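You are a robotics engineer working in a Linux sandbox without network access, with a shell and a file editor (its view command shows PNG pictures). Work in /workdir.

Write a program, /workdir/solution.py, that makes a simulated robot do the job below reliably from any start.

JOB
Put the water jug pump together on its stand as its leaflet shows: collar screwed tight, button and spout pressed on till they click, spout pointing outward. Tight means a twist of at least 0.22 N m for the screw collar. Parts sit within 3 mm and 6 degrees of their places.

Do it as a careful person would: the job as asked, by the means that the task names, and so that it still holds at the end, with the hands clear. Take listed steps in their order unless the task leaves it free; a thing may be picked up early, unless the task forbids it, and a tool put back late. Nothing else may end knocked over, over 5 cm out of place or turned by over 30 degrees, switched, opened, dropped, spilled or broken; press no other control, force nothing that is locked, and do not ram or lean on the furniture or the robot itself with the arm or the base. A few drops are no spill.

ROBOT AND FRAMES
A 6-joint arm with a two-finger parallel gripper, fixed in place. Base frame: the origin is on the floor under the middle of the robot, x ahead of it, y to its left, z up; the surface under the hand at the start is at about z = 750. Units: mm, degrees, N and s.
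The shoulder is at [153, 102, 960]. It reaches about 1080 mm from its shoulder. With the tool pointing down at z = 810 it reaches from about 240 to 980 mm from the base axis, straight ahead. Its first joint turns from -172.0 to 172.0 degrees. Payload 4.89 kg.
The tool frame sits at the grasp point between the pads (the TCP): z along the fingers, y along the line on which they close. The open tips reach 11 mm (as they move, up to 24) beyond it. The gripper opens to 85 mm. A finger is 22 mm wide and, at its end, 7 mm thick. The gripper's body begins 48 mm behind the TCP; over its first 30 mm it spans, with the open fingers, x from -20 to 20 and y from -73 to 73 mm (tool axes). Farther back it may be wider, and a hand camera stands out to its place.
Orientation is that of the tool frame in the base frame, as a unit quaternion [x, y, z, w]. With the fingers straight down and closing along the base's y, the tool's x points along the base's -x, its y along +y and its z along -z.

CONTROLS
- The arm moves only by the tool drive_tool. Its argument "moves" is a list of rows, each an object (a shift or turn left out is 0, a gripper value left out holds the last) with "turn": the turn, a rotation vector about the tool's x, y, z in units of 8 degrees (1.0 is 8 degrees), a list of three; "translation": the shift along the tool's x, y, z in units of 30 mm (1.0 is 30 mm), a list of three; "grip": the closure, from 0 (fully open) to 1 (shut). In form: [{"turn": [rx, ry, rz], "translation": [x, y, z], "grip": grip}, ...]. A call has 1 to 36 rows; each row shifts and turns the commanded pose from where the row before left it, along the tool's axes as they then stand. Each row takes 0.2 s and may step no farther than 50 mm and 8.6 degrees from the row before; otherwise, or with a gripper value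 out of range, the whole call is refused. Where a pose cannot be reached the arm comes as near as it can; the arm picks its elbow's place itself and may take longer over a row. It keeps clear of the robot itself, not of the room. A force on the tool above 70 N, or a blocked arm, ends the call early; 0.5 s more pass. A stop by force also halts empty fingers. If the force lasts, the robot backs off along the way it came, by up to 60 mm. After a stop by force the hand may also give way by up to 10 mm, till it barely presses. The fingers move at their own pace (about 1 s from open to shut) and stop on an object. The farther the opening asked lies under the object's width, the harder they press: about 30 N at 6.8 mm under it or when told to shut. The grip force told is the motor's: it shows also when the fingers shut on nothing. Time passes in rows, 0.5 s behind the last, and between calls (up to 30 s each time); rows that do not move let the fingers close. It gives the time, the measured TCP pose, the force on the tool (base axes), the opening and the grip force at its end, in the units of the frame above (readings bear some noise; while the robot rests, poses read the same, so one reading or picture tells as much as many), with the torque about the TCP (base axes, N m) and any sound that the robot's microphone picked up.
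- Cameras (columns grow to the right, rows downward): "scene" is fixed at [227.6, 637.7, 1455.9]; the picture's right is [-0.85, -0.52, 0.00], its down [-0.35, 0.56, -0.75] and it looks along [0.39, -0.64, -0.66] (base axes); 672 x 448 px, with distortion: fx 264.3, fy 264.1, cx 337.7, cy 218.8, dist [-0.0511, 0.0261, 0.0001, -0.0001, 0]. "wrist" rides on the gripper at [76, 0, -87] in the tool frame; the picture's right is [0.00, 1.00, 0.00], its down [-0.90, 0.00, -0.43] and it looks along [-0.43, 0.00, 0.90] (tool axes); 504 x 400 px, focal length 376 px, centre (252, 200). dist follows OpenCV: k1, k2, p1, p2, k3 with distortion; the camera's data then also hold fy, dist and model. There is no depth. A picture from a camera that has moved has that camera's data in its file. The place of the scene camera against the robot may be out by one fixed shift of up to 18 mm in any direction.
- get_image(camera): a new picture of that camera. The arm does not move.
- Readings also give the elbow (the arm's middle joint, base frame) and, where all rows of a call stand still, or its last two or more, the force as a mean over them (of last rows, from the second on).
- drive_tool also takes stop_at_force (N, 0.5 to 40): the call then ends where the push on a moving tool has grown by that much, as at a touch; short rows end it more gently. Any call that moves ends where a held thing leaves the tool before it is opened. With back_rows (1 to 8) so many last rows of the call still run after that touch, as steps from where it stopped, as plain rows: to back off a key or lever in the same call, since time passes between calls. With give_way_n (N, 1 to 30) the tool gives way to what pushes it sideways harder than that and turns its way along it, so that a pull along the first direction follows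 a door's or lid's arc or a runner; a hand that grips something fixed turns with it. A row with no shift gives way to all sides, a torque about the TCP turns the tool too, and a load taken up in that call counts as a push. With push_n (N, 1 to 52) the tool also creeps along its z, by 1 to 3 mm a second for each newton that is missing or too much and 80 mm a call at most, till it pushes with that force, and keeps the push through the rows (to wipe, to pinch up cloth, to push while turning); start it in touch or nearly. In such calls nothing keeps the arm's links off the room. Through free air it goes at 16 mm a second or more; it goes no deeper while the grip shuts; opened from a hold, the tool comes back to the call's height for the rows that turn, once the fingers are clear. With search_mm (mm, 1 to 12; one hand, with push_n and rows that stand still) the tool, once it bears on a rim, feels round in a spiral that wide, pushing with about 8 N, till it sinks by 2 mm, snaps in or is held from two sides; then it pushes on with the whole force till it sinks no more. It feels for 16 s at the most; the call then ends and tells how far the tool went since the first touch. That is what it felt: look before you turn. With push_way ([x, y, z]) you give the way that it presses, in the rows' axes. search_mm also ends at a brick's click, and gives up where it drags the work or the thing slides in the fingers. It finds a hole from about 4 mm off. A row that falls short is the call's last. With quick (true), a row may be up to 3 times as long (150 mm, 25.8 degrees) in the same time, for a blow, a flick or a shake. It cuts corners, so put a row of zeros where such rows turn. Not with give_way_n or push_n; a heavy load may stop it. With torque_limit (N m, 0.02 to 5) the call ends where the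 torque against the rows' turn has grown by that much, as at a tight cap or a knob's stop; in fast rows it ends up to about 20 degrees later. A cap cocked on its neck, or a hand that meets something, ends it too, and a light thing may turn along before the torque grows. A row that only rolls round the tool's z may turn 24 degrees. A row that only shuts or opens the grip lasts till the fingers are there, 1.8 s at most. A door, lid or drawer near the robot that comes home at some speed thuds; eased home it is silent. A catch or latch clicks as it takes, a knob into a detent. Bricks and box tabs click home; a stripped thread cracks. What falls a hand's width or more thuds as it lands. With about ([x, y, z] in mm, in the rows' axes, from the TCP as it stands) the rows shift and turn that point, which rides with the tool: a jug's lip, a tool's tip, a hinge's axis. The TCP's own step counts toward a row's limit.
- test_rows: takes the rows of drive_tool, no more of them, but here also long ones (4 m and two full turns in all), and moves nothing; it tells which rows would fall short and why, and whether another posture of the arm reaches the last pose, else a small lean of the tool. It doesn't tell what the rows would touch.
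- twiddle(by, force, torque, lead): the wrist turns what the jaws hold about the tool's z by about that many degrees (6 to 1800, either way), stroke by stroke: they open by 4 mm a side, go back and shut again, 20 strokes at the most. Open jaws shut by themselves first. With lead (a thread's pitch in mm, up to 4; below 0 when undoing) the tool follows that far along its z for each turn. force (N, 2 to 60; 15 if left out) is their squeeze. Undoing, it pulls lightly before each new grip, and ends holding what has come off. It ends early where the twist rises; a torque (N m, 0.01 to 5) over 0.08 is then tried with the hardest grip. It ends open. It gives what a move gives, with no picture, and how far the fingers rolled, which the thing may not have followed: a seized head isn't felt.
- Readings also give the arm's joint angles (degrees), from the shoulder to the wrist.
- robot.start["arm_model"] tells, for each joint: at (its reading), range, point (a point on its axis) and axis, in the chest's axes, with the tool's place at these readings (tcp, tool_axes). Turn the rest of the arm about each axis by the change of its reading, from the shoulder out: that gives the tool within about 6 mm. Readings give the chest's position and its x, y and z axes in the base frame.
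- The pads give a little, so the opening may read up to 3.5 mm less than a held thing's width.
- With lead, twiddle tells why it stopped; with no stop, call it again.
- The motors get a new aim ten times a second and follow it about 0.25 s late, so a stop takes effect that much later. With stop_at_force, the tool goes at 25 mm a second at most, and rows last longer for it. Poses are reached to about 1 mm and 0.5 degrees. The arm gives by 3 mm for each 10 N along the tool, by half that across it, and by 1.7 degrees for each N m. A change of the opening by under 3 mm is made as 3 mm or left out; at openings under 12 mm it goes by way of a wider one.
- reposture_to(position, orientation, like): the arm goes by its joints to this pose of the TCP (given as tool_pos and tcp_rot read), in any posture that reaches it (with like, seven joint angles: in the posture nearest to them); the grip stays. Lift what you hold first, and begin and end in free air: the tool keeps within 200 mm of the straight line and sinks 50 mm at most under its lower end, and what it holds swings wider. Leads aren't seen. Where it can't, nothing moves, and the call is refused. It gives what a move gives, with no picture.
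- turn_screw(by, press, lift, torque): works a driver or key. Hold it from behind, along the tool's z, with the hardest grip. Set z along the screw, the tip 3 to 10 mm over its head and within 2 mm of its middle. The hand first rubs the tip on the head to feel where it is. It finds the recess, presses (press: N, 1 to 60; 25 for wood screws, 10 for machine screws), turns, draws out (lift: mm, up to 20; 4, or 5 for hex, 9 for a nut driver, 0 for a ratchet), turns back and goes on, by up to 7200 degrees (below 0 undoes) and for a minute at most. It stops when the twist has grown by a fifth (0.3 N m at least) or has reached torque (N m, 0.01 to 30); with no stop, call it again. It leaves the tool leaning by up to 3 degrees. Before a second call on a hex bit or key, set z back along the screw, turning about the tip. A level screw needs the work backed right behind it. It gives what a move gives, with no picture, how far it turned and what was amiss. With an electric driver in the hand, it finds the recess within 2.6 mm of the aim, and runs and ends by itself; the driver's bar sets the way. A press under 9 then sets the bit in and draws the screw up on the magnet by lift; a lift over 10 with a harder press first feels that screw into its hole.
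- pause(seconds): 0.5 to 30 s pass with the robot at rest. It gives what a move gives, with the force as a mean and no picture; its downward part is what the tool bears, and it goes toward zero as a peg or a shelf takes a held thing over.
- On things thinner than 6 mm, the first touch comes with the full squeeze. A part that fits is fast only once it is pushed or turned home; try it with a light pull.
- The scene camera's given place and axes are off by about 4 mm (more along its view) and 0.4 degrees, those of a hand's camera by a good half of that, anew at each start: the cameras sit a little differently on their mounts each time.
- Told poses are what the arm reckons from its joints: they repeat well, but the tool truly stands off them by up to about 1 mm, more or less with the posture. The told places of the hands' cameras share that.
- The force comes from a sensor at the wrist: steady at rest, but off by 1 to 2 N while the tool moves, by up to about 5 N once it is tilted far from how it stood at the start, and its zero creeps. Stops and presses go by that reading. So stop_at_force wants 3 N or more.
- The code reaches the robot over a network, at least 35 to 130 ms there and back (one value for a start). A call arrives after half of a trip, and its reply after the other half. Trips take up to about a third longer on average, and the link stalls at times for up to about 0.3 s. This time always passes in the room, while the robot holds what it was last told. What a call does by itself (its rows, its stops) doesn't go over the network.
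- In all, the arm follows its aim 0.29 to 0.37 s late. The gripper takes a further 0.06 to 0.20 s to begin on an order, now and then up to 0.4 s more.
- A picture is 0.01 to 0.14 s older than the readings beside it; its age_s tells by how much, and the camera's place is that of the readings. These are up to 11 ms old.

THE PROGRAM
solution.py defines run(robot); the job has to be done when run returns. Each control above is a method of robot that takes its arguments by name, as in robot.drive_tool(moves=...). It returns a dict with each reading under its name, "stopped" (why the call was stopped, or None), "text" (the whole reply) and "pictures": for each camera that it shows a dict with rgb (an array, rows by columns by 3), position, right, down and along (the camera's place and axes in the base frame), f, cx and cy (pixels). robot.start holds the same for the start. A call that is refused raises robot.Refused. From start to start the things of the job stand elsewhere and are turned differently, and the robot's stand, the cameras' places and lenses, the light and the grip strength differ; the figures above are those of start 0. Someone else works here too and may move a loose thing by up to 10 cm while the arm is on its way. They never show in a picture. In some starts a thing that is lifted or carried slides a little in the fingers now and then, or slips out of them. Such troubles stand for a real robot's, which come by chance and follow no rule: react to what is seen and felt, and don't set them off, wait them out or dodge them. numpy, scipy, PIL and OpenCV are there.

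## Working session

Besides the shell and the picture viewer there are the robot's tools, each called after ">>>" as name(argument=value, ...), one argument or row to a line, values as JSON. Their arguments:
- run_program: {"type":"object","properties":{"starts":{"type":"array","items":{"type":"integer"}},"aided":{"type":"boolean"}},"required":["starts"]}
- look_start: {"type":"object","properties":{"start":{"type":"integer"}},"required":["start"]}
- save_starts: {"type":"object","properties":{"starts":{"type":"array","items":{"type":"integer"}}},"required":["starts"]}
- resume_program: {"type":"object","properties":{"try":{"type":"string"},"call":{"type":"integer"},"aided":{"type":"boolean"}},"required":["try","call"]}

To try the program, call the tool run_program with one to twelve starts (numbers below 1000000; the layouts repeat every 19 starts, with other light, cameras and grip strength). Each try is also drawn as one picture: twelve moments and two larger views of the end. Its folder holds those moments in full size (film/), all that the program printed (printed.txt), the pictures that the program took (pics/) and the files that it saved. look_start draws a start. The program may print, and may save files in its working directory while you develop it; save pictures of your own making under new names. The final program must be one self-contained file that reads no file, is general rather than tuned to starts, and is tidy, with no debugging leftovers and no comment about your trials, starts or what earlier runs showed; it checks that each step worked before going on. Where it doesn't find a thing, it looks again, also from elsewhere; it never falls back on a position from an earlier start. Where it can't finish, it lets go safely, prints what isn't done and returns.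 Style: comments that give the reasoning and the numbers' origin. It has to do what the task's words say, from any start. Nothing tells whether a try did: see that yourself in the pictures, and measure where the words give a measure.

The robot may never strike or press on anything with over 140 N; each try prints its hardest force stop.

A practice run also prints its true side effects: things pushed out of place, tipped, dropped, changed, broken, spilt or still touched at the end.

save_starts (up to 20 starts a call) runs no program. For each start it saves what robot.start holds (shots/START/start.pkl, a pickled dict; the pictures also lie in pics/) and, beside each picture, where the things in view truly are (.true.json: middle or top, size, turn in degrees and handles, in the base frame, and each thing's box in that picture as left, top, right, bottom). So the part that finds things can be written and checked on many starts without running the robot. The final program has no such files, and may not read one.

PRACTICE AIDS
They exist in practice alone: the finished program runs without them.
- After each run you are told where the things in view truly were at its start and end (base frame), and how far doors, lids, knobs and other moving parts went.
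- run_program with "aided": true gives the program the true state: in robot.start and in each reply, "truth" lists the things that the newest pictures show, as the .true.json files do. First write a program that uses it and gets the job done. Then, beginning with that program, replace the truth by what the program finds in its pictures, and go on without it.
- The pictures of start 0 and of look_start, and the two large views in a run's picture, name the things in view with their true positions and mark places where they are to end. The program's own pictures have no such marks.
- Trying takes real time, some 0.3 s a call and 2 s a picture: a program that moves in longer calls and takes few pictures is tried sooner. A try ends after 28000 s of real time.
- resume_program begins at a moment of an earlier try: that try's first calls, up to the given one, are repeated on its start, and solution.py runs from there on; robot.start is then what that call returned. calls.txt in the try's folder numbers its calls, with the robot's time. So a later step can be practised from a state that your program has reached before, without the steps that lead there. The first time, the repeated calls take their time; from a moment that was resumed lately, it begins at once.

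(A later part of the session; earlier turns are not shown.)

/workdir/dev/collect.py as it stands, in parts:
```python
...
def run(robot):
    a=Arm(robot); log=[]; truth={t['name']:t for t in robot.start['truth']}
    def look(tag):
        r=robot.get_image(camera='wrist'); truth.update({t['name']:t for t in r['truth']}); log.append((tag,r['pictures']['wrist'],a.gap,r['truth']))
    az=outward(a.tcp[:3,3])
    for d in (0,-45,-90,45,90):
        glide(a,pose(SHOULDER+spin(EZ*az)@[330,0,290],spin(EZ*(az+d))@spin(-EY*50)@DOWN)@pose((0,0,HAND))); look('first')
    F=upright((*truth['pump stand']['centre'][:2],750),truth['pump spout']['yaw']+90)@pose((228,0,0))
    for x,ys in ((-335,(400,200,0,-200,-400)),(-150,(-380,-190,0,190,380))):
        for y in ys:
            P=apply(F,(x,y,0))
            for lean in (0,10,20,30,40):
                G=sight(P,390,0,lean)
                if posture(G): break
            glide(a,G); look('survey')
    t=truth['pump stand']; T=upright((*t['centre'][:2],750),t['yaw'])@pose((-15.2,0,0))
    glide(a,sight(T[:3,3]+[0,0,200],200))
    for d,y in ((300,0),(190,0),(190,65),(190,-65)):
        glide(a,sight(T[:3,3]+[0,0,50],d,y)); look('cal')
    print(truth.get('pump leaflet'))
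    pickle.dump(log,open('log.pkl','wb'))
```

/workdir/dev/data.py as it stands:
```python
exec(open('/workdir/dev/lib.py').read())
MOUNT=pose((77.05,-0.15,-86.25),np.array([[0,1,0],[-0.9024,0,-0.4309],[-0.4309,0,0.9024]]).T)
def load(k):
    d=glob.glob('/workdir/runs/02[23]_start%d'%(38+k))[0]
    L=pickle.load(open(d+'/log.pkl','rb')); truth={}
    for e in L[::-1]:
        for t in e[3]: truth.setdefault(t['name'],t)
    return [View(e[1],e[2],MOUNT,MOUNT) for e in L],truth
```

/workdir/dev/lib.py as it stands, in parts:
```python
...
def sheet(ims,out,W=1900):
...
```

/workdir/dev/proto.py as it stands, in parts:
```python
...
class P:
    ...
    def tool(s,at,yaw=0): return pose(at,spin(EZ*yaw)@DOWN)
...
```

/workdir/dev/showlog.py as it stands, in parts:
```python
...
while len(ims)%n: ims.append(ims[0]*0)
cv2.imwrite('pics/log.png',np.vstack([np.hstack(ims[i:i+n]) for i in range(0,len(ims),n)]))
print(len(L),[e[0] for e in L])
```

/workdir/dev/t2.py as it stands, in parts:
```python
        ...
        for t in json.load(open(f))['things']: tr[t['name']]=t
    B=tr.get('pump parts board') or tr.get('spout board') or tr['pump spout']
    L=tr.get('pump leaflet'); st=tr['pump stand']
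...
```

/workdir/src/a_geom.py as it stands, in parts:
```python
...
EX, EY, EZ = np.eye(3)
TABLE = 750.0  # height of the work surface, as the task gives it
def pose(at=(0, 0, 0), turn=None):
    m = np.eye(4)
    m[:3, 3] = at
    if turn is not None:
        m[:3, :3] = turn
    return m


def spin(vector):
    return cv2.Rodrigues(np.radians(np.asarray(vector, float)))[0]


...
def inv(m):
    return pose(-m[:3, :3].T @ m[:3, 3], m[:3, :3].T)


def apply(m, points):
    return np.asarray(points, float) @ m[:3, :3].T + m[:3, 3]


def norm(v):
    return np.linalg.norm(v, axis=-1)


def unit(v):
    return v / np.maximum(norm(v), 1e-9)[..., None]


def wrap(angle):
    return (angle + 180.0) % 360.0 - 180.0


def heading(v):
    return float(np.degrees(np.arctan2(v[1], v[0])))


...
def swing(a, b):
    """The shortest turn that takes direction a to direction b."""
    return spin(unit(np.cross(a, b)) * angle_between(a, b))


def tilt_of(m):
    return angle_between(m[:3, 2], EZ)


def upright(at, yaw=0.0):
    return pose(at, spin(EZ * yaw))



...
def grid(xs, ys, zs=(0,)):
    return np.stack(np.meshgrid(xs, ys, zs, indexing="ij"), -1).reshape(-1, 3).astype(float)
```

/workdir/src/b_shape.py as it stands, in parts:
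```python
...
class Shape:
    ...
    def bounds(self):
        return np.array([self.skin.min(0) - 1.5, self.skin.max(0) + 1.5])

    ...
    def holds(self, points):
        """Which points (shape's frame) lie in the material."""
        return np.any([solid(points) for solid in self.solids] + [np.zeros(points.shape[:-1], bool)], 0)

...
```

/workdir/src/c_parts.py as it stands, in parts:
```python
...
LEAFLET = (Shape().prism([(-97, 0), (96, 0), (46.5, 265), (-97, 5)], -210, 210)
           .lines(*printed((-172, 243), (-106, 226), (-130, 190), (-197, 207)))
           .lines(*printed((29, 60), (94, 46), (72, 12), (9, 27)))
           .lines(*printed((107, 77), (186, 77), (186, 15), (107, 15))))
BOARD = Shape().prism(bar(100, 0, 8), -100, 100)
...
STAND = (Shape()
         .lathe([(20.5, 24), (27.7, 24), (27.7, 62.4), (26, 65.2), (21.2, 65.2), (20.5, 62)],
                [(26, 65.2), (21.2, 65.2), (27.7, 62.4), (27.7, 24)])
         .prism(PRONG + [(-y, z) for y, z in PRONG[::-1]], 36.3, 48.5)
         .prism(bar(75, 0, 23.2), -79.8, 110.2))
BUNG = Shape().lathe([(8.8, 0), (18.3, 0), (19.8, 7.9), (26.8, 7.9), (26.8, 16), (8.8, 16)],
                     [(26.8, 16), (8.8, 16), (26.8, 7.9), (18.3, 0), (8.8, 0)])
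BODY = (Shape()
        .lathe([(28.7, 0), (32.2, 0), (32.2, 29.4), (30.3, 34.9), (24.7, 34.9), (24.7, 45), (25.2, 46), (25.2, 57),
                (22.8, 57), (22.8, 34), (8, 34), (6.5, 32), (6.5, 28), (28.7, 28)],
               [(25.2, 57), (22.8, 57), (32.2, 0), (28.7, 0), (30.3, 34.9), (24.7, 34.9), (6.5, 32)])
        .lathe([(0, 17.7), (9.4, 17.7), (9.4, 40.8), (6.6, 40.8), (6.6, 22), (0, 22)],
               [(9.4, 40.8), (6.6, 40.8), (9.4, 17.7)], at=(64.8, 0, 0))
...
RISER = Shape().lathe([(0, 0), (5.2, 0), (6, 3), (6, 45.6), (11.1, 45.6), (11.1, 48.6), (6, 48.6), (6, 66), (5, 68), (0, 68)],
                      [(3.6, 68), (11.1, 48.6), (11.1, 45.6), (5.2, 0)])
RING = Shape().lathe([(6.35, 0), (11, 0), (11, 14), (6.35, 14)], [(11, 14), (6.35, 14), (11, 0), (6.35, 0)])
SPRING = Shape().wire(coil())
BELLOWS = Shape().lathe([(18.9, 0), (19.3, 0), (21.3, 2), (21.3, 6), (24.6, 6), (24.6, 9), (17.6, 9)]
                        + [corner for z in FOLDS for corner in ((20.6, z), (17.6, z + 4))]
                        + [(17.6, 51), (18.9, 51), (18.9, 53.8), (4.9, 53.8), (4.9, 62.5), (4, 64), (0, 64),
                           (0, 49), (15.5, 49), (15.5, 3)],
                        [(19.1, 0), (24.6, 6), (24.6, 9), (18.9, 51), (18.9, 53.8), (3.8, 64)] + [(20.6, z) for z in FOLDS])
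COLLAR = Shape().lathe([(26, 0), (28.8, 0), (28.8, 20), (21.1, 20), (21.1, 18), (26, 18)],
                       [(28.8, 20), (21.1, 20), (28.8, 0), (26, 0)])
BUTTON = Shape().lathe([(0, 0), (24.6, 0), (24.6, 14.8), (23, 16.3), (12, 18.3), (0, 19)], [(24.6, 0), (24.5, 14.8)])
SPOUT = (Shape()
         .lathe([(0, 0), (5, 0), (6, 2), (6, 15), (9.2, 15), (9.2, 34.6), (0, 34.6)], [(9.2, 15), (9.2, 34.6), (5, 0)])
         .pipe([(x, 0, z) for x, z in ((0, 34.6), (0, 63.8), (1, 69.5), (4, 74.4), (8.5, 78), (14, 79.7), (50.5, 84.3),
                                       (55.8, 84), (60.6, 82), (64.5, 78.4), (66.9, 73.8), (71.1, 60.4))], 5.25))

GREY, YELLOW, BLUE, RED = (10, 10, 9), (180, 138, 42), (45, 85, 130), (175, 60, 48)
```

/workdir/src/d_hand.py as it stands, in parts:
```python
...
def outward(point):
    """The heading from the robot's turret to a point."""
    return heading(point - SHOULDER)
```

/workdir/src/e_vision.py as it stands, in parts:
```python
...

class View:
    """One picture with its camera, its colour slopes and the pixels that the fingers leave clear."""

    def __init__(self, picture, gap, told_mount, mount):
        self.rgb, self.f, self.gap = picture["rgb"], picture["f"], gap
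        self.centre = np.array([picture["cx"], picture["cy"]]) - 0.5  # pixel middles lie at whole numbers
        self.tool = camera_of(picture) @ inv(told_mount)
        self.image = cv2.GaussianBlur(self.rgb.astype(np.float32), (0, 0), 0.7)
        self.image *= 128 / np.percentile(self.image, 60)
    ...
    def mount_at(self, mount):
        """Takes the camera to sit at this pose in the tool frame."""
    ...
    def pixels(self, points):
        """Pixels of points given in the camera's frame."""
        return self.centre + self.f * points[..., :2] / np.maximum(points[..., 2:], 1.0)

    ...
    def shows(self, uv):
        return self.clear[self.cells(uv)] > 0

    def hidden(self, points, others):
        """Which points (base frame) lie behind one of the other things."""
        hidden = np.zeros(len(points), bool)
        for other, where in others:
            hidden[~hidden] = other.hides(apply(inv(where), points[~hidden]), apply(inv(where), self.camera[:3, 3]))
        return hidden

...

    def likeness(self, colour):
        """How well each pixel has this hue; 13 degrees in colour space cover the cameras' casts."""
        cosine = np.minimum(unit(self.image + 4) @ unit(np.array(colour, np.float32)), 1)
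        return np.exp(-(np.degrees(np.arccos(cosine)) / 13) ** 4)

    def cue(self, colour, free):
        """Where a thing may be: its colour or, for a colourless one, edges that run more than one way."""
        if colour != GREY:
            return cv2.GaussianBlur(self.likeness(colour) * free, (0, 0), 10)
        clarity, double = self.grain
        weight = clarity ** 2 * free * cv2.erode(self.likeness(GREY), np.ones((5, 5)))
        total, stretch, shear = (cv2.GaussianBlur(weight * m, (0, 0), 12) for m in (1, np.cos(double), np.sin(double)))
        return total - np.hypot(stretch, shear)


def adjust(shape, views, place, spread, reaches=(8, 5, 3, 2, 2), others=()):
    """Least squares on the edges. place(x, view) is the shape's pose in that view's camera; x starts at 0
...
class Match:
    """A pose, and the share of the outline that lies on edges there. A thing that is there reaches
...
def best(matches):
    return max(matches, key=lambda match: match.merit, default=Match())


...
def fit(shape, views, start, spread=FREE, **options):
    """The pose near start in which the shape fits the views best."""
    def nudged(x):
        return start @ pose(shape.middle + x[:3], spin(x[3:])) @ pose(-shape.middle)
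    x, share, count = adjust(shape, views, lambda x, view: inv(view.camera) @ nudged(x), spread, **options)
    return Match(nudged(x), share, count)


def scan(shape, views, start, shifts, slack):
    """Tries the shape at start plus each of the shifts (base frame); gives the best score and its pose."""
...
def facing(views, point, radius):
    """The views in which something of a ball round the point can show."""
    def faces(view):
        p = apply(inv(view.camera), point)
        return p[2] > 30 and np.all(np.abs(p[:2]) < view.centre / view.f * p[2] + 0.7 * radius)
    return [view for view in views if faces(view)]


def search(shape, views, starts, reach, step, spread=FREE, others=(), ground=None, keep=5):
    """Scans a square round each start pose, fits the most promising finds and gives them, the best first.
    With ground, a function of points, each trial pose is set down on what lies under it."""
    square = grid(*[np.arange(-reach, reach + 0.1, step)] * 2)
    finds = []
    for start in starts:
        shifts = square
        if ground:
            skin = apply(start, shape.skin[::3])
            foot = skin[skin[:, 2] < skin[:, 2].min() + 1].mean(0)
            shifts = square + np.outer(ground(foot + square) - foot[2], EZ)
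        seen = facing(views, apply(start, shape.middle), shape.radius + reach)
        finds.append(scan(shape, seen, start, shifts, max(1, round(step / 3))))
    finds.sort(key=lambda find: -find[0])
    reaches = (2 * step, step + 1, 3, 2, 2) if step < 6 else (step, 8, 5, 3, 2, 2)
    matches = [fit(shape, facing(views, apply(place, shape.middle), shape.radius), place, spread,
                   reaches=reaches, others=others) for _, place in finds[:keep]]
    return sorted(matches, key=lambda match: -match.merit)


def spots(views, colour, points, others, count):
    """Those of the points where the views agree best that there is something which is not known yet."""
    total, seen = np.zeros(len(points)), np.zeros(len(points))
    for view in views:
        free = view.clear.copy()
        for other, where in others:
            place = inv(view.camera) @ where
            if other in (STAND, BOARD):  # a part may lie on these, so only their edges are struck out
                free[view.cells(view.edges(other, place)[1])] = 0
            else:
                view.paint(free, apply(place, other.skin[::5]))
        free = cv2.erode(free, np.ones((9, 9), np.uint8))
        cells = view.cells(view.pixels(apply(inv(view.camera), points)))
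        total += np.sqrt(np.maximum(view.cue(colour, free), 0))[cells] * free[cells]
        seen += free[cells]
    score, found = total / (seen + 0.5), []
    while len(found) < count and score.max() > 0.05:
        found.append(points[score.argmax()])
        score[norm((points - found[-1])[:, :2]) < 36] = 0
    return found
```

```bash
cd /workdir; python - <<'E'
p='/workdir/src/c_parts.py'; s=open(p).read()
s=s[:s.index("\nGREY, YELLOW")]
s+='''

class Part:
    """One loose part.
    seat: where its foot ends up, in the stand's frame.      width: across the place where it is gripped.
    grips: heights on it for the finger tips, best first.    drop: from how far above the seat it finds its own way in.
    tip: the lean from which it falls back onto its foot; 0.7 of the angle at which it would balance.
    beds: for a part that is not round, the directions in it that can point down when it lies at rest."""

    def __init__(self, name, shape, colour, seat, width, grips, drop, tip, beds=(), reversible=False):
        self.name, self.shape, self.colour, self.seat = name, shape, colour, pose(seat)
        self.width, self.grips, self.drop, self.tip, self.reversible = width, grips, drop, tip, reversible
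        # Orientations to try in a search, some 22 degrees apart: a fit finds its way from half of that.
        if shape.round:
            self.rests = [spin(EZ * yaw) @ spin(EY * tilt) for tilt in np.arange(0, 91 if reversible else 181, 22.5)
                          for yaw in np.linspace(0, 360, max(1, round(16 * np.sin(np.radians(tilt)))), endpoint=False)]
        else:
            self.rests = [spin(EZ * yaw) @ swing(unit(np.array(bed)), -EZ) for bed in beds for yaw in range(0, 360, 18)]


GREY, YELLOW, BLUE, RED = (10, 10, 9), (180, 138, 42), (45, 85, 130), (175, 60, 48)
# In the order of the leaflet's steps 2 to 10.
PARTS = bung, body, riser, ring, spring, bellows, collar, button, spout = [
    Part("neck bung", BUNG, YELLOW, (0, 0, 57), 53.6, (5, 8), 6.5, 55),
    Part("pump body", BODY, BLUE, (0, 0, 43), 50, (37, 43), 8, 30,
         beds=((0, 0, -1), (0.01, 0, 1), (0.36, 0.93, 0), (0.36, -0.93, 0))),
    Part("riser tube", RISER, GREY, (0, 0, 32), 12, (50.5, 55, 59), 32, 0),
    Part("valve ring", RING, RED, (0, 0, 81), 22, (6.5, 4, 9), 16, 35, reversible=True),
    Part("pump spring", SPRING, GREY, (0, 0, 78), 29, (26, 36, 46), 12, 10, reversible=True),
    Part("pump bellows", BELLOWS, GREY, (0, 0, 94), 41, (20, 30, 40), 6, 15),
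    Part("screw collar", COLLAR, BLUE, (0, 0, 87), 57.6, (4, 8, 12), 3, 50),
    Part("press button", BUTTON, RED, (0, 0, 148), 49.2, (3, 7), 3, 52),
    Part("pump spout", SPOUT, GREY, (64.8, 0, 70.3), 10.5, (35.5, 45, 52), 6, 0,
         beds=((0, 0, -1), (0, 1, 0), (0, -1, 0)))]
'''
open(p,'w').write(s)
p='/workdir/src/e_vision.py'; s=open(p).read()
s=s.replace('''def spots(views''','''def tint(shape, views, place, colour, others=()):
    """The share of a shape's picture that has the colour."""
    points, values = apply(place, shape.skin[::1 + len(shape.skin) // 150]), [np.zeros(1)]
    for view in facing(views, apply(place, shape.middle), shape.radius):
        uv = view.pixels(apply(inv(view.camera), points))
        values.append(likeness(view.image[view.cells(uv[view.shows(uv) & ~view.hidden(points, others)])], colour))
    return float(np.concatenate(values).mean())


def spots(views''')
a=s.index("    def likeness(self"); b=s.index("    def cue(")
s=s[:a]+s[b:]
s=s.replace("self.likeness(colour)","likeness(self.image, colour)").replace("self.likeness(GREY)","likeness(self.image, GREY)")
s=s.replace('''class View:''','''def likeness(pixels, colour):
    """How well each pixel has this hue; 13 degrees in colour space cover the cameras' casts."""
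    cosine = np.minimum(unit(pixels + 4) @ unit(np.array(colour, np.float32)), 1)
    return np.exp(-(np.degrees(np.arccos(cosine)) / 13) ** 4)


class View:''')
open(p,'w').write(s)
E
git mv -f src/f_arm.py src/g_arm.py 2>/dev/null || mv src/f_arm.py src/g_arm.py
cat > src/f_bench.py <<'E'


# ---------------------------------------------------------------------------
# What is known of the things on the table.
# ---------------------------------------------------------------------------
SURE = 0.36  # share of the outline from which a thing counts as seen; see Match


class Terrain:
    """The heights of things over the table, in 2 mm cells of the leaflet's frame."""
    CORNER, SIZE = np.array([-800, -950]), (800, 600)

    def __init__(self, leaflet, things):
        self.back = inv(leaflet)
        self.maps = {0: np.full(self.SIZE, TABLE, np.float32)}
        for shape, place in things:
            points = apply(place, shape.skin)
            np.maximum.at(self.maps[0], self.cells(points), points[:, 2])
        # The leaflet stands in front of a wall, in the middle of a table that is 1200 mm wide and ends at another.
        self.maps[0][:, (105 - self.CORNER[1]) // 2:] = self.maps[0][(575 - self.CORNER[0]) // 2:] = 3000

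    def cells(self, points):
        xy = (points @ self.back[:2, :3].T + self.back[:2, 3] - self.CORNER) / 2
        return tuple(np.clip(xy[..., k], 0, self.SIZE[k] - 1).astype(int) for k in (0, 1))

    def height(self, points, side=2):
        """The highest thing within side mm of each point."""
        if side not in self.maps:
            self.maps[side] = cv2.dilate(self.maps[0], cv2.getStructuringElement(cv2.MORPH_ELLIPSE, (side + 1,) * 2))
        return self.maps[side][self.cells(points)]

    def lack(self, points, side=2):
        """How far these points have to go up to be clear; below 0 they are clear by that much."""
        return float((self.height(points, side) - points[:, 2]).max())


def find_leaflet(view):
    """Searches 340 to 960 mm ahead of the camera; the leaflet faces the robot to within 36 degrees."""
    points = [view.camera[:3, 3] * [1, 1, 0] + spin(EZ * (heading(view.camera[:3, 2]) + aside)) @ [ahead, 0, TABLE]
              for ahead in (450, 650, 850) for aside in (-24, -8, 8, 24)]
    starts = [upright(p, outward(p) - 90 + yaw) for p in points for yaw in range(-36, 37, 6)]
    return best(match for match in search(LEAFLET, [view], starts, 112, 14, FLAT)
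                if tint(LEAFLET, [view], match.place, GREY) > 0.7)


class Bench:
    def __init__(self, leaflet):
        self.leaflet = leaflet
        self.boards, self.holders = [], []  # (shape, pose) each
        self.stand = None
        self.seated = {}                    # part: pose in the stand's frame
        self.loose = {}                     # part: pose in the base frame

    def pump(self):
        return [(part.shape, self.stand @ place) for part, place in self.seated.items()]

    def plates(self):
        return self.boards + ([] if self.stand is None else [(STAND, self.stand)])

    def things(self, but=None):
        return ([(LEAFLET, self.leaflet)] + self.plates() + self.holders + self.pump()
                + [(part.shape, place) for part, place in self.loose.items() if part is not but])

    def terrain(self, but=None):
        return Terrain(self.leaflet, self.things(but))

    def screens(self, point, but=None):
        """The things near enough to hide something at this point."""
        return [(shape, place) for shape, place in self.things(but)
                if norm(apply(place, shape.middle) - point) < shape.radius + 110]

    def tiles(self, xs, ys, yaws):
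        return [self.leaflet @ upright(point, yaw) for point in grid(xs, ys) for yaw in yaws]

    def find_stand(self, views, others=()):
        """Searches the table in front of the leaflet; the plate looks nearly the same half a turn round."""
        first = search(STAND, views, self.tiles((-300, -100, 100, 300), (-430, -230), np.arange(0, 180, 7.5)),
                       100, 8, FLAT, others, keep=3)[0]
        middle = pose(STAND.middle)
        turned = first.place @ middle @ upright((0, 0, 0), 180) @ inv(middle)
        return best([first, fit(STAND, views, turned, FLAT, others=others)])

    def find_boards(self, views):
        self.boards, self.holders = [], []
        tiles = self.tiles(range(-400, 401, 200), (-430, -230), np.arange(0, 90, 7.5))
        others = self.things()
        for match in search(BOARD, views, tiles, 100, 8, FLAT, others, keep=10):
            if match.share < SURE or any(norm(match.place[:2, 3] - place[:2, 3]) < 150 for _, place in self.plates()):
                continue
            self.boards.append((BOARD, match.place))
            holder, shape = max(((fit(shape, views, match.place @ upright((0, 0, 0), yaw) @ pose(at),
                                      (2, 2, 0.01, 0.01, 0.01, 0.01), reaches=(4, 2, 2)), shape)
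                                 for at, shape in HOLDERS for yaw in (0, 90, 180, 270)), key=lambda pair: pair[0].merit)
            self.holders.append((shape, holder.place))

    def find(self, part, views, near=None):
        """Looks for a part, lying any way, anywhere on the table or else round one point."""
        shape = part.shape
        if near is None:
            points = apply(self.leaflet, grid(range(-570, 571, 6), range(-760, 100, 6), (15, 45)))
            points = spots(views, part.colour, points, self.things(part), 8 if part.colour == GREY else 3)
        else:
            points = [near]
        ground = Terrain(self.leaflet, self.plates()).height
        reach = 4 * round((0.55 * shape.radius + 8) / 4)
        scored = []
        for point in points:
            starts = [pose(point, rest) @ pose(-shape.middle) for rest in part.rests]
            scored += [(score, place, point) for score, place in scans(shape, views, starts, reach, 4, ground)[:4]]
        scored.sort(key=lambda find: -find[0])
        return best(self.judge(part, views, place) for _, place, _ in scored[:7])

    def judge(self, part, views, start, **options):
        """Fits a loose part; no match if it has the wrong colour or lies in something else."""
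        middle = apply(start, part.shape.middle)
        others = self.screens(middle, part)
        views = facing(views, middle, part.shape.radius)
        match = fit(part.shape, views, start, others=others, **options)
        skin = apply(match.place, part.shape.skin[::4])
        inside = max([shape.holds(apply(inv(place), skin)).mean() for shape, place in others] + [0])
        if inside > 0.15 or skin[:, 2].min() < TABLE - 5 or tint(part.shape, views, match.place, part.colour, others) < 0.5:
            return Match()
        if part.reversible and tilt_of(match.place) > 90:
            match.place = match.place @ pose(2 * part.shape.middle * EZ, spin(EX * 180))
        return match

    def find_parts(self, views):
        """Large and coloured parts first, since what is found is struck out for the rest."""
        self.loose = {}
        for part in (body, collar, bung, button, ring, spout, bellows, spring, riser):
            if part not in self.seated:
                match = self.find(part, views)
                if match.share > SURE:
                    self.loose[part] = match.place
E
python - <<'E'
p='/workdir/src/e_vision.py'; s=open(p).read()
a=s.index("def search("); b=s.index("def tint(")
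s=s[:a]+'''def scans(shape, views, starts, reach, step, ground=None):
    """Scans a square round each start pose; gives scores and poses, the best first.
    With ground, a function of points, each trial pose is set down on what lies under it."""
    square = grid(*[np.arange(-reach, reach + 0.1, step)] * 2)
    finds = []
    for start in starts:
        shifts = square
        if ground:
            skin = apply(start, shape.skin[::3])
            foot = skin[skin[:, 2] < skin[:, 2].min() + 1].mean(0)
            shifts = square + np.outer(ground(foot + square) - foot[2], EZ)
        seen = facing(views, apply(start, shape.middle), shape.radius + reach)
        finds.append(scan(shape, seen, start, shifts, max(1, round(step / 3))))
    return sorted(finds, key=lambda find: -find[0])


def search(shape, views, starts, reach, step, others=(), keep=5):
    """For a large thing that stands flat: fits the most promising finds of a scan and gives them, the best first."""
    matches = [fit(shape, facing(views, apply(place, shape.middle), shape.radius), place, FLAT,
                   reaches=(step + 4, 8, 5, 3, 2, 2), others=others)
               for _, place in scans(shape, views, starts, reach, step)[:keep]]
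    return sorted(matches, key=lambda match: -match.merit)


'''+s[b:]
open(p,'w').write(s)
p='/workdir/src/f_bench.py'; s=open(p).read()
s=s.replace("112, 14, FLAT)","112, 14)").replace("8, FLAT, others","8, others")
s=s.replace("scored += [(score, place, point) for score, place in scans(shape, views, starts, reach, 4, ground)[:4]]","scored += scans(shape, views, starts, reach, 4, ground)[:4]").replace("for _, place, _ in scored[:7]","for _, place in scored[:7]")
open(p,'w').write(s)
E
cat >> dev/data.py <<'E'
def calibrate(V,T):
    x,sh,n=adjust(STAND,V,lambda x,v: inv(v.tool@MOUNT@pose(x[4:7],spin(x[7:])))@T@upright(x[:3],x[3]),[3,3,.3,3,2,2,2,.3,.3,.3])
    return MOUNT@pose(x[4:7],spin(x[7:])),T@upright(x[:3],x[3]),sh
def err(part,place,t):
    c=apply(place,part.shape.middle); return '%s %.1f t%d/%d'%(part.name.split()[1],norm(c-t['centre']),tilt_of(place),t['tilt'])
E
cat > dev/t_find.py <<'E'
exec(open('/workdir/dev/data.py').read())
for k in eval(sys.argv[1]):
    V,tr=load(k); t0=time.time(); t=tr['pump leaflet']
    b=Bench(fit(LEAFLET,V[:15],upright((*t['centre'][:2],750),t['yaw']),FLAT).place)
    S=V[5:15]; m=b.find_stand(S); t1=time.time()
    m2=b.find_stand(V[15:16]); mount,b.stand,sh=calibrate(V[15:],m2.place)
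    for v in V: v.mount_at(mount)
    print(k,'stand %.2f %.2f %.2f'%(m.share,m2.share,sh),'err',(apply(b.stand,STAND.middle)-tr['pump stand']['centre'])[:2].round(1),round(wrap(heading(b.stand[:3,0])-tr['pump stand']['yaw']),1),'mount',(mount-MOUNT)[:3,3].round(1),end=' ')
    t2=time.time(); b.find_boards(S); t3=time.time()
    print('boards',[(int(min(norm(p[:2,3]-tr[n]['centre'][:2]) for n in ('pump parts board','spout board') if n in tr)),int(s.bounds[1,2])) for (_,p),(s,_) in zip(b.boards,b.holders)])
    out=[]
    for part in (body, collar, bung, button, ring, spout, bellows, spring, riser):
        m=b.find(part,S)
        if m.share>SURE: b.loose[part]=m.place
        out.append((err(part,m.place,tr[part.name]) if m.count and part.name in tr else part.name+' NONE')+' %.2f'%m.share)
    print('   ',' | '.join(out),'times %.0f %.0f %.0f'%(t1-t0,t3-t2,time.time()-t3),flush=True)
    pickle.dump((b.leaflet,b.stand,mount,[p for _,p in b.boards],[(int(s.bounds[1,2])>35,p) for s,p in b.holders],{p.name:T for p,T in b.loose.items()}),open('/tmp/bench%d.pkl'%k,'wb'))
E
export OMP_NUM_THREADS=1 OPENBLAS_NUM_THREADS=1; (python dev/t_find.py "range(0,10)" > /tmp/o1 2>&1 & python dev/t_find.py "range(10,19)" >/tmp/o2 2>&1; wait); cat /tmp/o1 /tmp/o2
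```

```text
0 stand 0.47 0.76 0.79 err [-0.1  0.7] 0.1 mount [-2.3  0.3  0.9] boards [(0, 41), (0, 29)]
    body 2.0 t5/10 0.41 | collar 0.9 t12/12 0.59 | bung 1.7 t12/16 0.68 | button 2.1 t179/0 0.80 | ring 1.8 t2/0 0.69 | spout 1.3 t1/2 0.65 | bellows 2.3 t0/0 0.53 | spring 2.6 t1/0 0.54 | tube 4.7 t0/0 0.67 times 4 3 17
1 stand 0.42 0.38 0.73 err [0.2 0.5] -0.0 mount [-0.1  3.3 -7. ] boards [(1, 41), (0, 29)]
    body 2.7 t0/0 0.63 | collar 1.6 t10/9 0.71 | bung 2.2 t0/0 0.74 | button 1.7 t179/0 0.87 | ring 1.9 t3/0 0.89 | spout 1.0 t2/2 0.69 | bellows 3.1 t0/0 0.61 | spring 3.8 t1/0 0.48 | tube 2.6 t0/0 0.68 times 4 3 17
2 stand 0.46 0.79 0.78 err [ 0.2 -0.7] 0.1 mount [-1.5  1.1  0.7] boards [(0, 29), (0, 41)]
    body 2.5 t9/10 0.67 | collar 2.2 t1/0 0.82 | bung 1.9 t1/0 0.77 | button 2.2 t1/0 0.82 | ring 1.6 t0/0 0.83 | spout 56.5 t4/2 0.46 | bellows 2.1 t0/0 0.53 | spring 0.9 t2/0 0.50 | tube 2.6 t0/0 0.70 times 4 3 18
3 stand 0.58 0.67 0.77 err [-0.6 -0.6] -0.0 mount [-0.2  1.6 -1. ] boards [(1, 29), (1, 41)]
    body 41.4 t0/0 0.62 | collar 1.6 t11/11 0.77 | bung 1.0 t25/25 0.86 | button 2.1 t2/0 0.88 | ring 2.0 t2/0 0.80 | spout 1.4 t2/2 0.70 | bellows 3.1 t1/0 0.62 | spring 2.1 t1/0 0.60 | tube 2.3 t0/0 0.72 times 4 3 15
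4 stand 0.59 0.62 0.76 err [-0.3 -0.4] -0.0 mount [ 0.6  0.  -2.3] boards [(2, 29), (1, 41), (250, 29)]
    body 2.3 t9/9 0.69 | collar 2.8 t1/0 0.81 | bung 2.1 t1/0 0.81 | button 2.7 t178/0 0.89 | ring 3.5 t1/0 0.88 | spout 1.6 t1/2 0.63 | bellows 3.9 t0/0 0.57 | spring 11.4 t17/0 0.45 | tube 2.6 t0/0 0.57 times 4 3 15
5 stand 0.39 0.75 0.74 err [-0.1 -0.3] -0.0 mount [-2.8  1.1  1.6] boards [(0, 29), (1, 41)]
    body 3.3 t0/0 0.62 | collar 1.1 t1/0 0.80 | bung 1.4 t1/0 0.83 | button 2.0 t178/0 0.81 | ring 2.0 t0/0 0.89 | spout 424.4 t5/2 0.39 | bellows 3.1 t0/0 0.52 | spring 1.3 t1/0 0.51 | tube 2.8 t0/0 0.74 times 4 3 17
6 stand 0.46 0.45 0.47 err [ 6.8 29.2] 179.7 mount [-0.2  0.4  0.7] boards [(0, 29), (1, 41)]
    body 2.6 t0/0 0.65 | collar 1.9 t1/0 0.78 | bung 2.6 t1/0 0.80 | button 3.4 t176/0 0.89 | ring 3.1 t0/0 0.85 | spout 152.6 t85/2 0.28 | bellows 2.2 t0/0 0.59 | spring 2.8 t1/0 0.55 | tube 3.3 t0/0 0.68 times 4 3 20
7 stand 0.47 0.50 0.72 err [-0.1 -0.1] 0.5 mount [ 0.9  1.4 -3.6] boards [(0, 41), (0, 29)]
    body 2.4 t8/9 0.61 | collar 2.1 t7/9 0.79 | bung 1.6 t1/0 0.77 | button 3.3 t177/0 0.84 | ring 2.1 t1/0 0.81 | spout 66.5 t82/2 0.30 | bellows 2.6 t0/0 0.54 | spring 3.4 t0/0 0.43 | tube 2.9 t0/0 0.59 times 4 3 15
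8 stand 0.51 0.59 0.77 err [ 0.1 -0.5] -0.2 mount [ 0.7  1.6 -1.7] boards [(0, 29), (0, 41)]
    body 3.0 t0/0 0.55 | collar 2.6 t1/0 0.77 | bung 1.7 t3/0 0.76 | button 2.7 t1/0 0.74 | ring 1.7 t1/0 0.78 | spout 65.2 t2/2 0.44 | bellows 3.0 t0/0 0.50 | spring 1.5 t0/0 0.54 | tube 2.8 t0/0 0.63 times 4 3 18
9 stand 0.57 0.79 0.28 err [25.6 21.3] -0.9 mount [-0.5  0.7 -0.7] boards [(3, 41), (4, 29)]
    body 4.7 t0/0 0.62 | collar 4.4 t2/0 0.77 | bung 5.5 t1/0 0.79 | button 3.9 t1/0 0.71 | ring 4.4 t35/34 0.68 | spout 4.2 t2/2 0.60 | bellows 5.7 t94/96 0.58 | spring 3.0 t0/0 0.58 | tube 3.9 t0/0 0.53 times 4 3 17
10 stand 0.46 0.46 0.73 err [-0.1  0.8] 0.0 mount [-2.8 -0.2 -3.3] boards [(0, 29), (1, 41)]
    body 4.3 t0/0 0.62 | collar 0.7 t14/16 0.79 | bung 1.5 t0/0 0.78 | button 3.0 t159/19 0.80 | ring 1.7 t4/0 0.70 | spout 907.3 t93/2 0.40 | bellows 767.1 t152/0 0.34 | spring 3.0 t1/0 0.42 | tube 3.0 t0/0 0.63 times 4 3 15
11 stand 0.44 0.77 0.76 err [ 0.7 -1.2] -0.3 mount [-1.9 -0.1  0.4] boards [(0, 41), (1, 29)]
    body 3.2 t0/0 0.73 | collar 1.7 t8/10 0.78 | bung 2.0 t1/0 0.81 | button 2.3 t1/0 0.88 | ring 2.0 t0/0 0.88 | spout 5.1 t2/2 0.50 | bellows 1.7 t0/0 0.55 | spring 2.3 t0/0 0.55 | tube 2.3 t0/0 0.56 times 4 3 18
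12 stand 0.53 0.63 0.80 err [0.  0.6] 0.4 mount [-0.4  1.7 -2.3] boards [(1, 29), (1, 41)]
    body 6.6 t0/0 0.59 | collar 1.3 t1/0 0.77 | bung 1.9 t17/16 0.75 | button 2.5 t1/0 0.82 | ring 3.4 t2/0 0.76 | spout 2.5 t1/2 0.66 | bellows 2.7 t0/0 0.57 | spring 3.0 t1/0 0.55 | tube 2.6 t1/0 0.64 times 4 3 16
13 stand 0.41 0.40 0.77 err [ 0.1 -0.5] 0.3 mount [ 0.7  1.2 -8. ] boards [(1, 29), (1, 41)]
    body 4.0 t0/0 0.63 | collar 1.5 t0/0 0.70 | bung 2.3 t22/22 0.70 | button 2.2 t2/0 0.87 | ring 1.0 t3/0 0.91 | spout 1.4 t2/2 0.68 | bellows 1.9 t0/0 0.69 | spring 2.4 t1/0 0.56 | tube 4.6 t0/0 0.59 times 4 3 15
14 stand 0.49 0.63 0.78 err [0.3 0.1] -0.1 mount [-0.5  0.6 -1.8] boards [(0, 29), (1, 41)]
    body 3.0 t0/0 0.65 | collar 2.7 t1/0 0.84 | bung 1.1 t1/0 0.82 | button 2.5 t2/0 0.87 | ring 2.6 t1/0 0.85 | spout 1.0 t2/2 0.69 | bellows 1.2 t0/0 0.64 | spring 1.7 t1/0 0.56 | tube 1.8 t1/0 0.78 times 4 3 14
15 stand 0.52 0.69 0.78 err [ 0.1 -0.5] 0.4 mount [-2.1 -0.4 -1.1] boards [(0, 29), (1, 41)]
    body 0.6 t10/10 0.76 | collar 1.8 t0/0 0.80 | bung 1.8 t1/0 0.80 | button 1.8 t2/0 0.85 | ring 3.6 t0/0 0.87 | spout 545.3 t88/2 0.32 | bellows 2.5 t0/0 0.55 | spring 1.0 t0/0 0.56 | tube 4.0 t0/0 0.68 times 4 3 17
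16 stand 0.51 0.74 0.79 err [-0.6  0.2] 0.1 mount [-0.7  1.4 -0.8] boards [(1, 41), (0, 29)]
    body 3.3 t0/0 0.69 | collar 2.8 t7/9 0.81 | bung 2.3 t2/0 0.82 | button 2.9 t1/0 0.79 | ring 3.3 t1/0 0.89 | spout 1.3 t1/2 0.69 | bellows 2.3 t0/0 0.63 | spring 1.6 t0/0 0.57 | tube 3.3 t1/0 0.55 times 4 3 16
17 stand 0.39 0.33 0.71 err [-0.  -0.6] 0.2 mount [ 2.2 -0.1 -6.9] boards [(0, 41), (0, 29)]
    body 2.1 t7/8 0.52 | collar 3.4 t10/11 0.70 | bung 1.7 t2/0 0.69 | button 2.4 t2/0 0.82 | ring 1.9 t0/0 0.77 | spout 56.7 t85/2 0.26 | bellows 3.2 t1/0 0.45 | spring 0.5 t1/0 0.42 | tube 2.4 t1/0 0.58 times 4 3 16
18 stand 0.41 0.37 0.74 err [0.5 0.1] 0.4 mount [-1.3  0.8 -5.7] boards [(0, 41), (0, 29)]
    body 3.1 t0/0 0.57 | collar 1.3 t1/0 0.69 | bung 2.9 t0/0 0.75 | button 2.3 t179/0 0.83 | ring 1.4 t27/29 0.73 | spout 1.2 t2/2 0.55 | bellows 18.3 t25/68 0.28 | spring 215.4 t60/0 0.45 | tube 0.6 t1/0 0.74 times 4 3 18
```

```bash
cd /workdir; cat >> dev/data.py <<'E'
def bench(k):
    V,tr=load(k); lf,st,mount,bo,ho,lo=pickle.load(open('/tmp/bench%d.pkl'%k,'rb'))
    b=Bench(lf); b.stand=st; b.boards=[(BOARD,p) for p in bo[:2]]; b.holders=[(HOLDERS[0 if t else 1][1],p) for t,p in ho[:2]]
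    b.loose={p:lo[p.name] for p in PARTS if p.name in lo}
    for v in V: v.mount_at(mount)
    return b,V,tr
E
cat > /tmp/a.py <<'E'
exec(open('/workdir/dev/data.py').read())
ims=[]
for k,part in ((2,spout),(5,spout),(6,spout),(7,spout),(8,spout),(15,spout),(17,spout),(3,body),(4,spring),(18,spring),(18,bellows)):
    b,V,tr=bench(k); S=V[5:15]; t=tr[part.name]; c=np.array(t['centre'])
    for p in (spout,bellows,spring,riser): 
        if PARTS.index(p)>=0 and (body, collar, bung, button, ring, spout, bellows, spring, riser).index(p)>=(body, collar, bung, button, ring, spout, bellows, spring, riser).index(part): b.loose.pop(p,None)
    points = apply(b.leaflet, grid(range(-570, 571, 6), range(-760, 100, 6), (15, 45)))
    sp=spots(S,part.colour,points,b.things(part),12)
    T=upright(c,t['yaw'])@pose(-part.shape.middle); m=b.judge(part,S,T)
    sc=scans(part.shape,S,[T],4,4)[0][0]
    ground = Terrain(b.leaflet, b.plates()).height
    near=min(sp,key=lambda p:norm((p-c)[:2]))
    top=scans(part.shape,S,[pose(near, rest) @ pose(-part.shape.middle) for rest in part.rests],44,4,ground)[:6]
    print(k,part.name,[int(norm((p-c)[:2])) for p in sp],'true %.2f scan %.2f'%(m.share,sc),['%.2f:%d'%(s,norm(apply(P,part.shape.middle)-c)) for s,P in top])
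    for v in facing(S,c,0)[:3]:
        uv=v.pixels(apply(inv(v.camera),c)); ims.append(cv2.resize(cv2.getRectSubPix(v.rgb,(130,130),tuple(map(float,uv)))[::-1,::-1,::-1],None,fx=1.6,fy=1.6))
sheet(ims,'pics/log.png',1900)
E
python /tmp/a.py
```

```text
2 pump spout [84, 492, 660, 118, 50, 667, 501, 504, 119, 910, 13, 80] true 0.65 scan 0.49 ['0.36:7', '0.30:10', '0.23:7', '0.22:60', '0.22:54', '0.22:9']
5 pump spout [628, 131, 611, 447, 163, 645, 96, 58, 603, 18, 609, 665] true 0.68 scan 0.47 ['0.36:6', '0.29:9', '0.29:7', '0.26:17', '0.25:13', '0.23:28']
6 pump spout [106, 613, 593, 247, 99, 704, 77, 630, 262, 722, 183, 64] true 0.68 scan 0.50 ['0.23:67', '0.22:70', '0.21:60', '0.21:106', '0.20:107', '0.20:65']
7 pump spout [551, 701, 154, 710, 61, 105, 544, 135, 933, 190, 676, 118] true 0.65 scan 0.46 ['0.20:57', '0.20:64', '0.19:17', '0.18:62', '0.18:17', '0.18:50']
8 pump spout [388, 104, 125, 372, 889, 609, 68, 921, 112, 6, 54, 90] true 0.66 scan 0.48 ['0.43:6', '0.32:11', '0.29:8', '0.23:48', '0.23:19', '0.23:29']
15 pump spout [538, 95, 560, 693, 128, 524, 724, 129, 789, 816, 856, 101] true 0.59 scan 0.43 ['0.19:104', '0.19:104', '0.19:106', '0.19:51', '0.19:111', '0.18:36']
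17 pump spout [522, 106, 122, 607, 540, 65, 71, 107, 502, 643, 7, 86] true 0.57 scan 0.44 ['0.37:5', '0.28:8', '0.27:19', '0.24:7', '0.22:19', '0.22:11']
3 pump body [22, 23, 50, 38, 44, 57, 31, 69, 73, 74] true 0.73 scan 0.50 ['0.45:41', '0.42:7', '0.41:29', '0.41:37', '0.41:4', '0.41:41']
4 pump spring [0, 199, 813, 38, 301, 477, 269, 473, 171, 438, 318, 78] true 0.55 scan 0.32 ['0.30:0', '0.23:2', '0.21:12', '0.20:7', '0.18:12', '0.17:6']
18 pump spring [1, 380, 202, 36, 239, 211, 628, 335, 306, 260, 435, 368] true 0.40 scan 0.27 ['0.27:3', '0.24:49', '0.23:4', '0.23:4', '0.22:12', '0.21:18']
18 pump bellows [216, 511, 23, 217, 27, 57, 820, 160, 262, 270, 309, 485] true 0.29 scan 0.23 ['0.28:18', '0.27:7', '0.27:6', '0.26:21', '0.26:19', '0.26:10']
```

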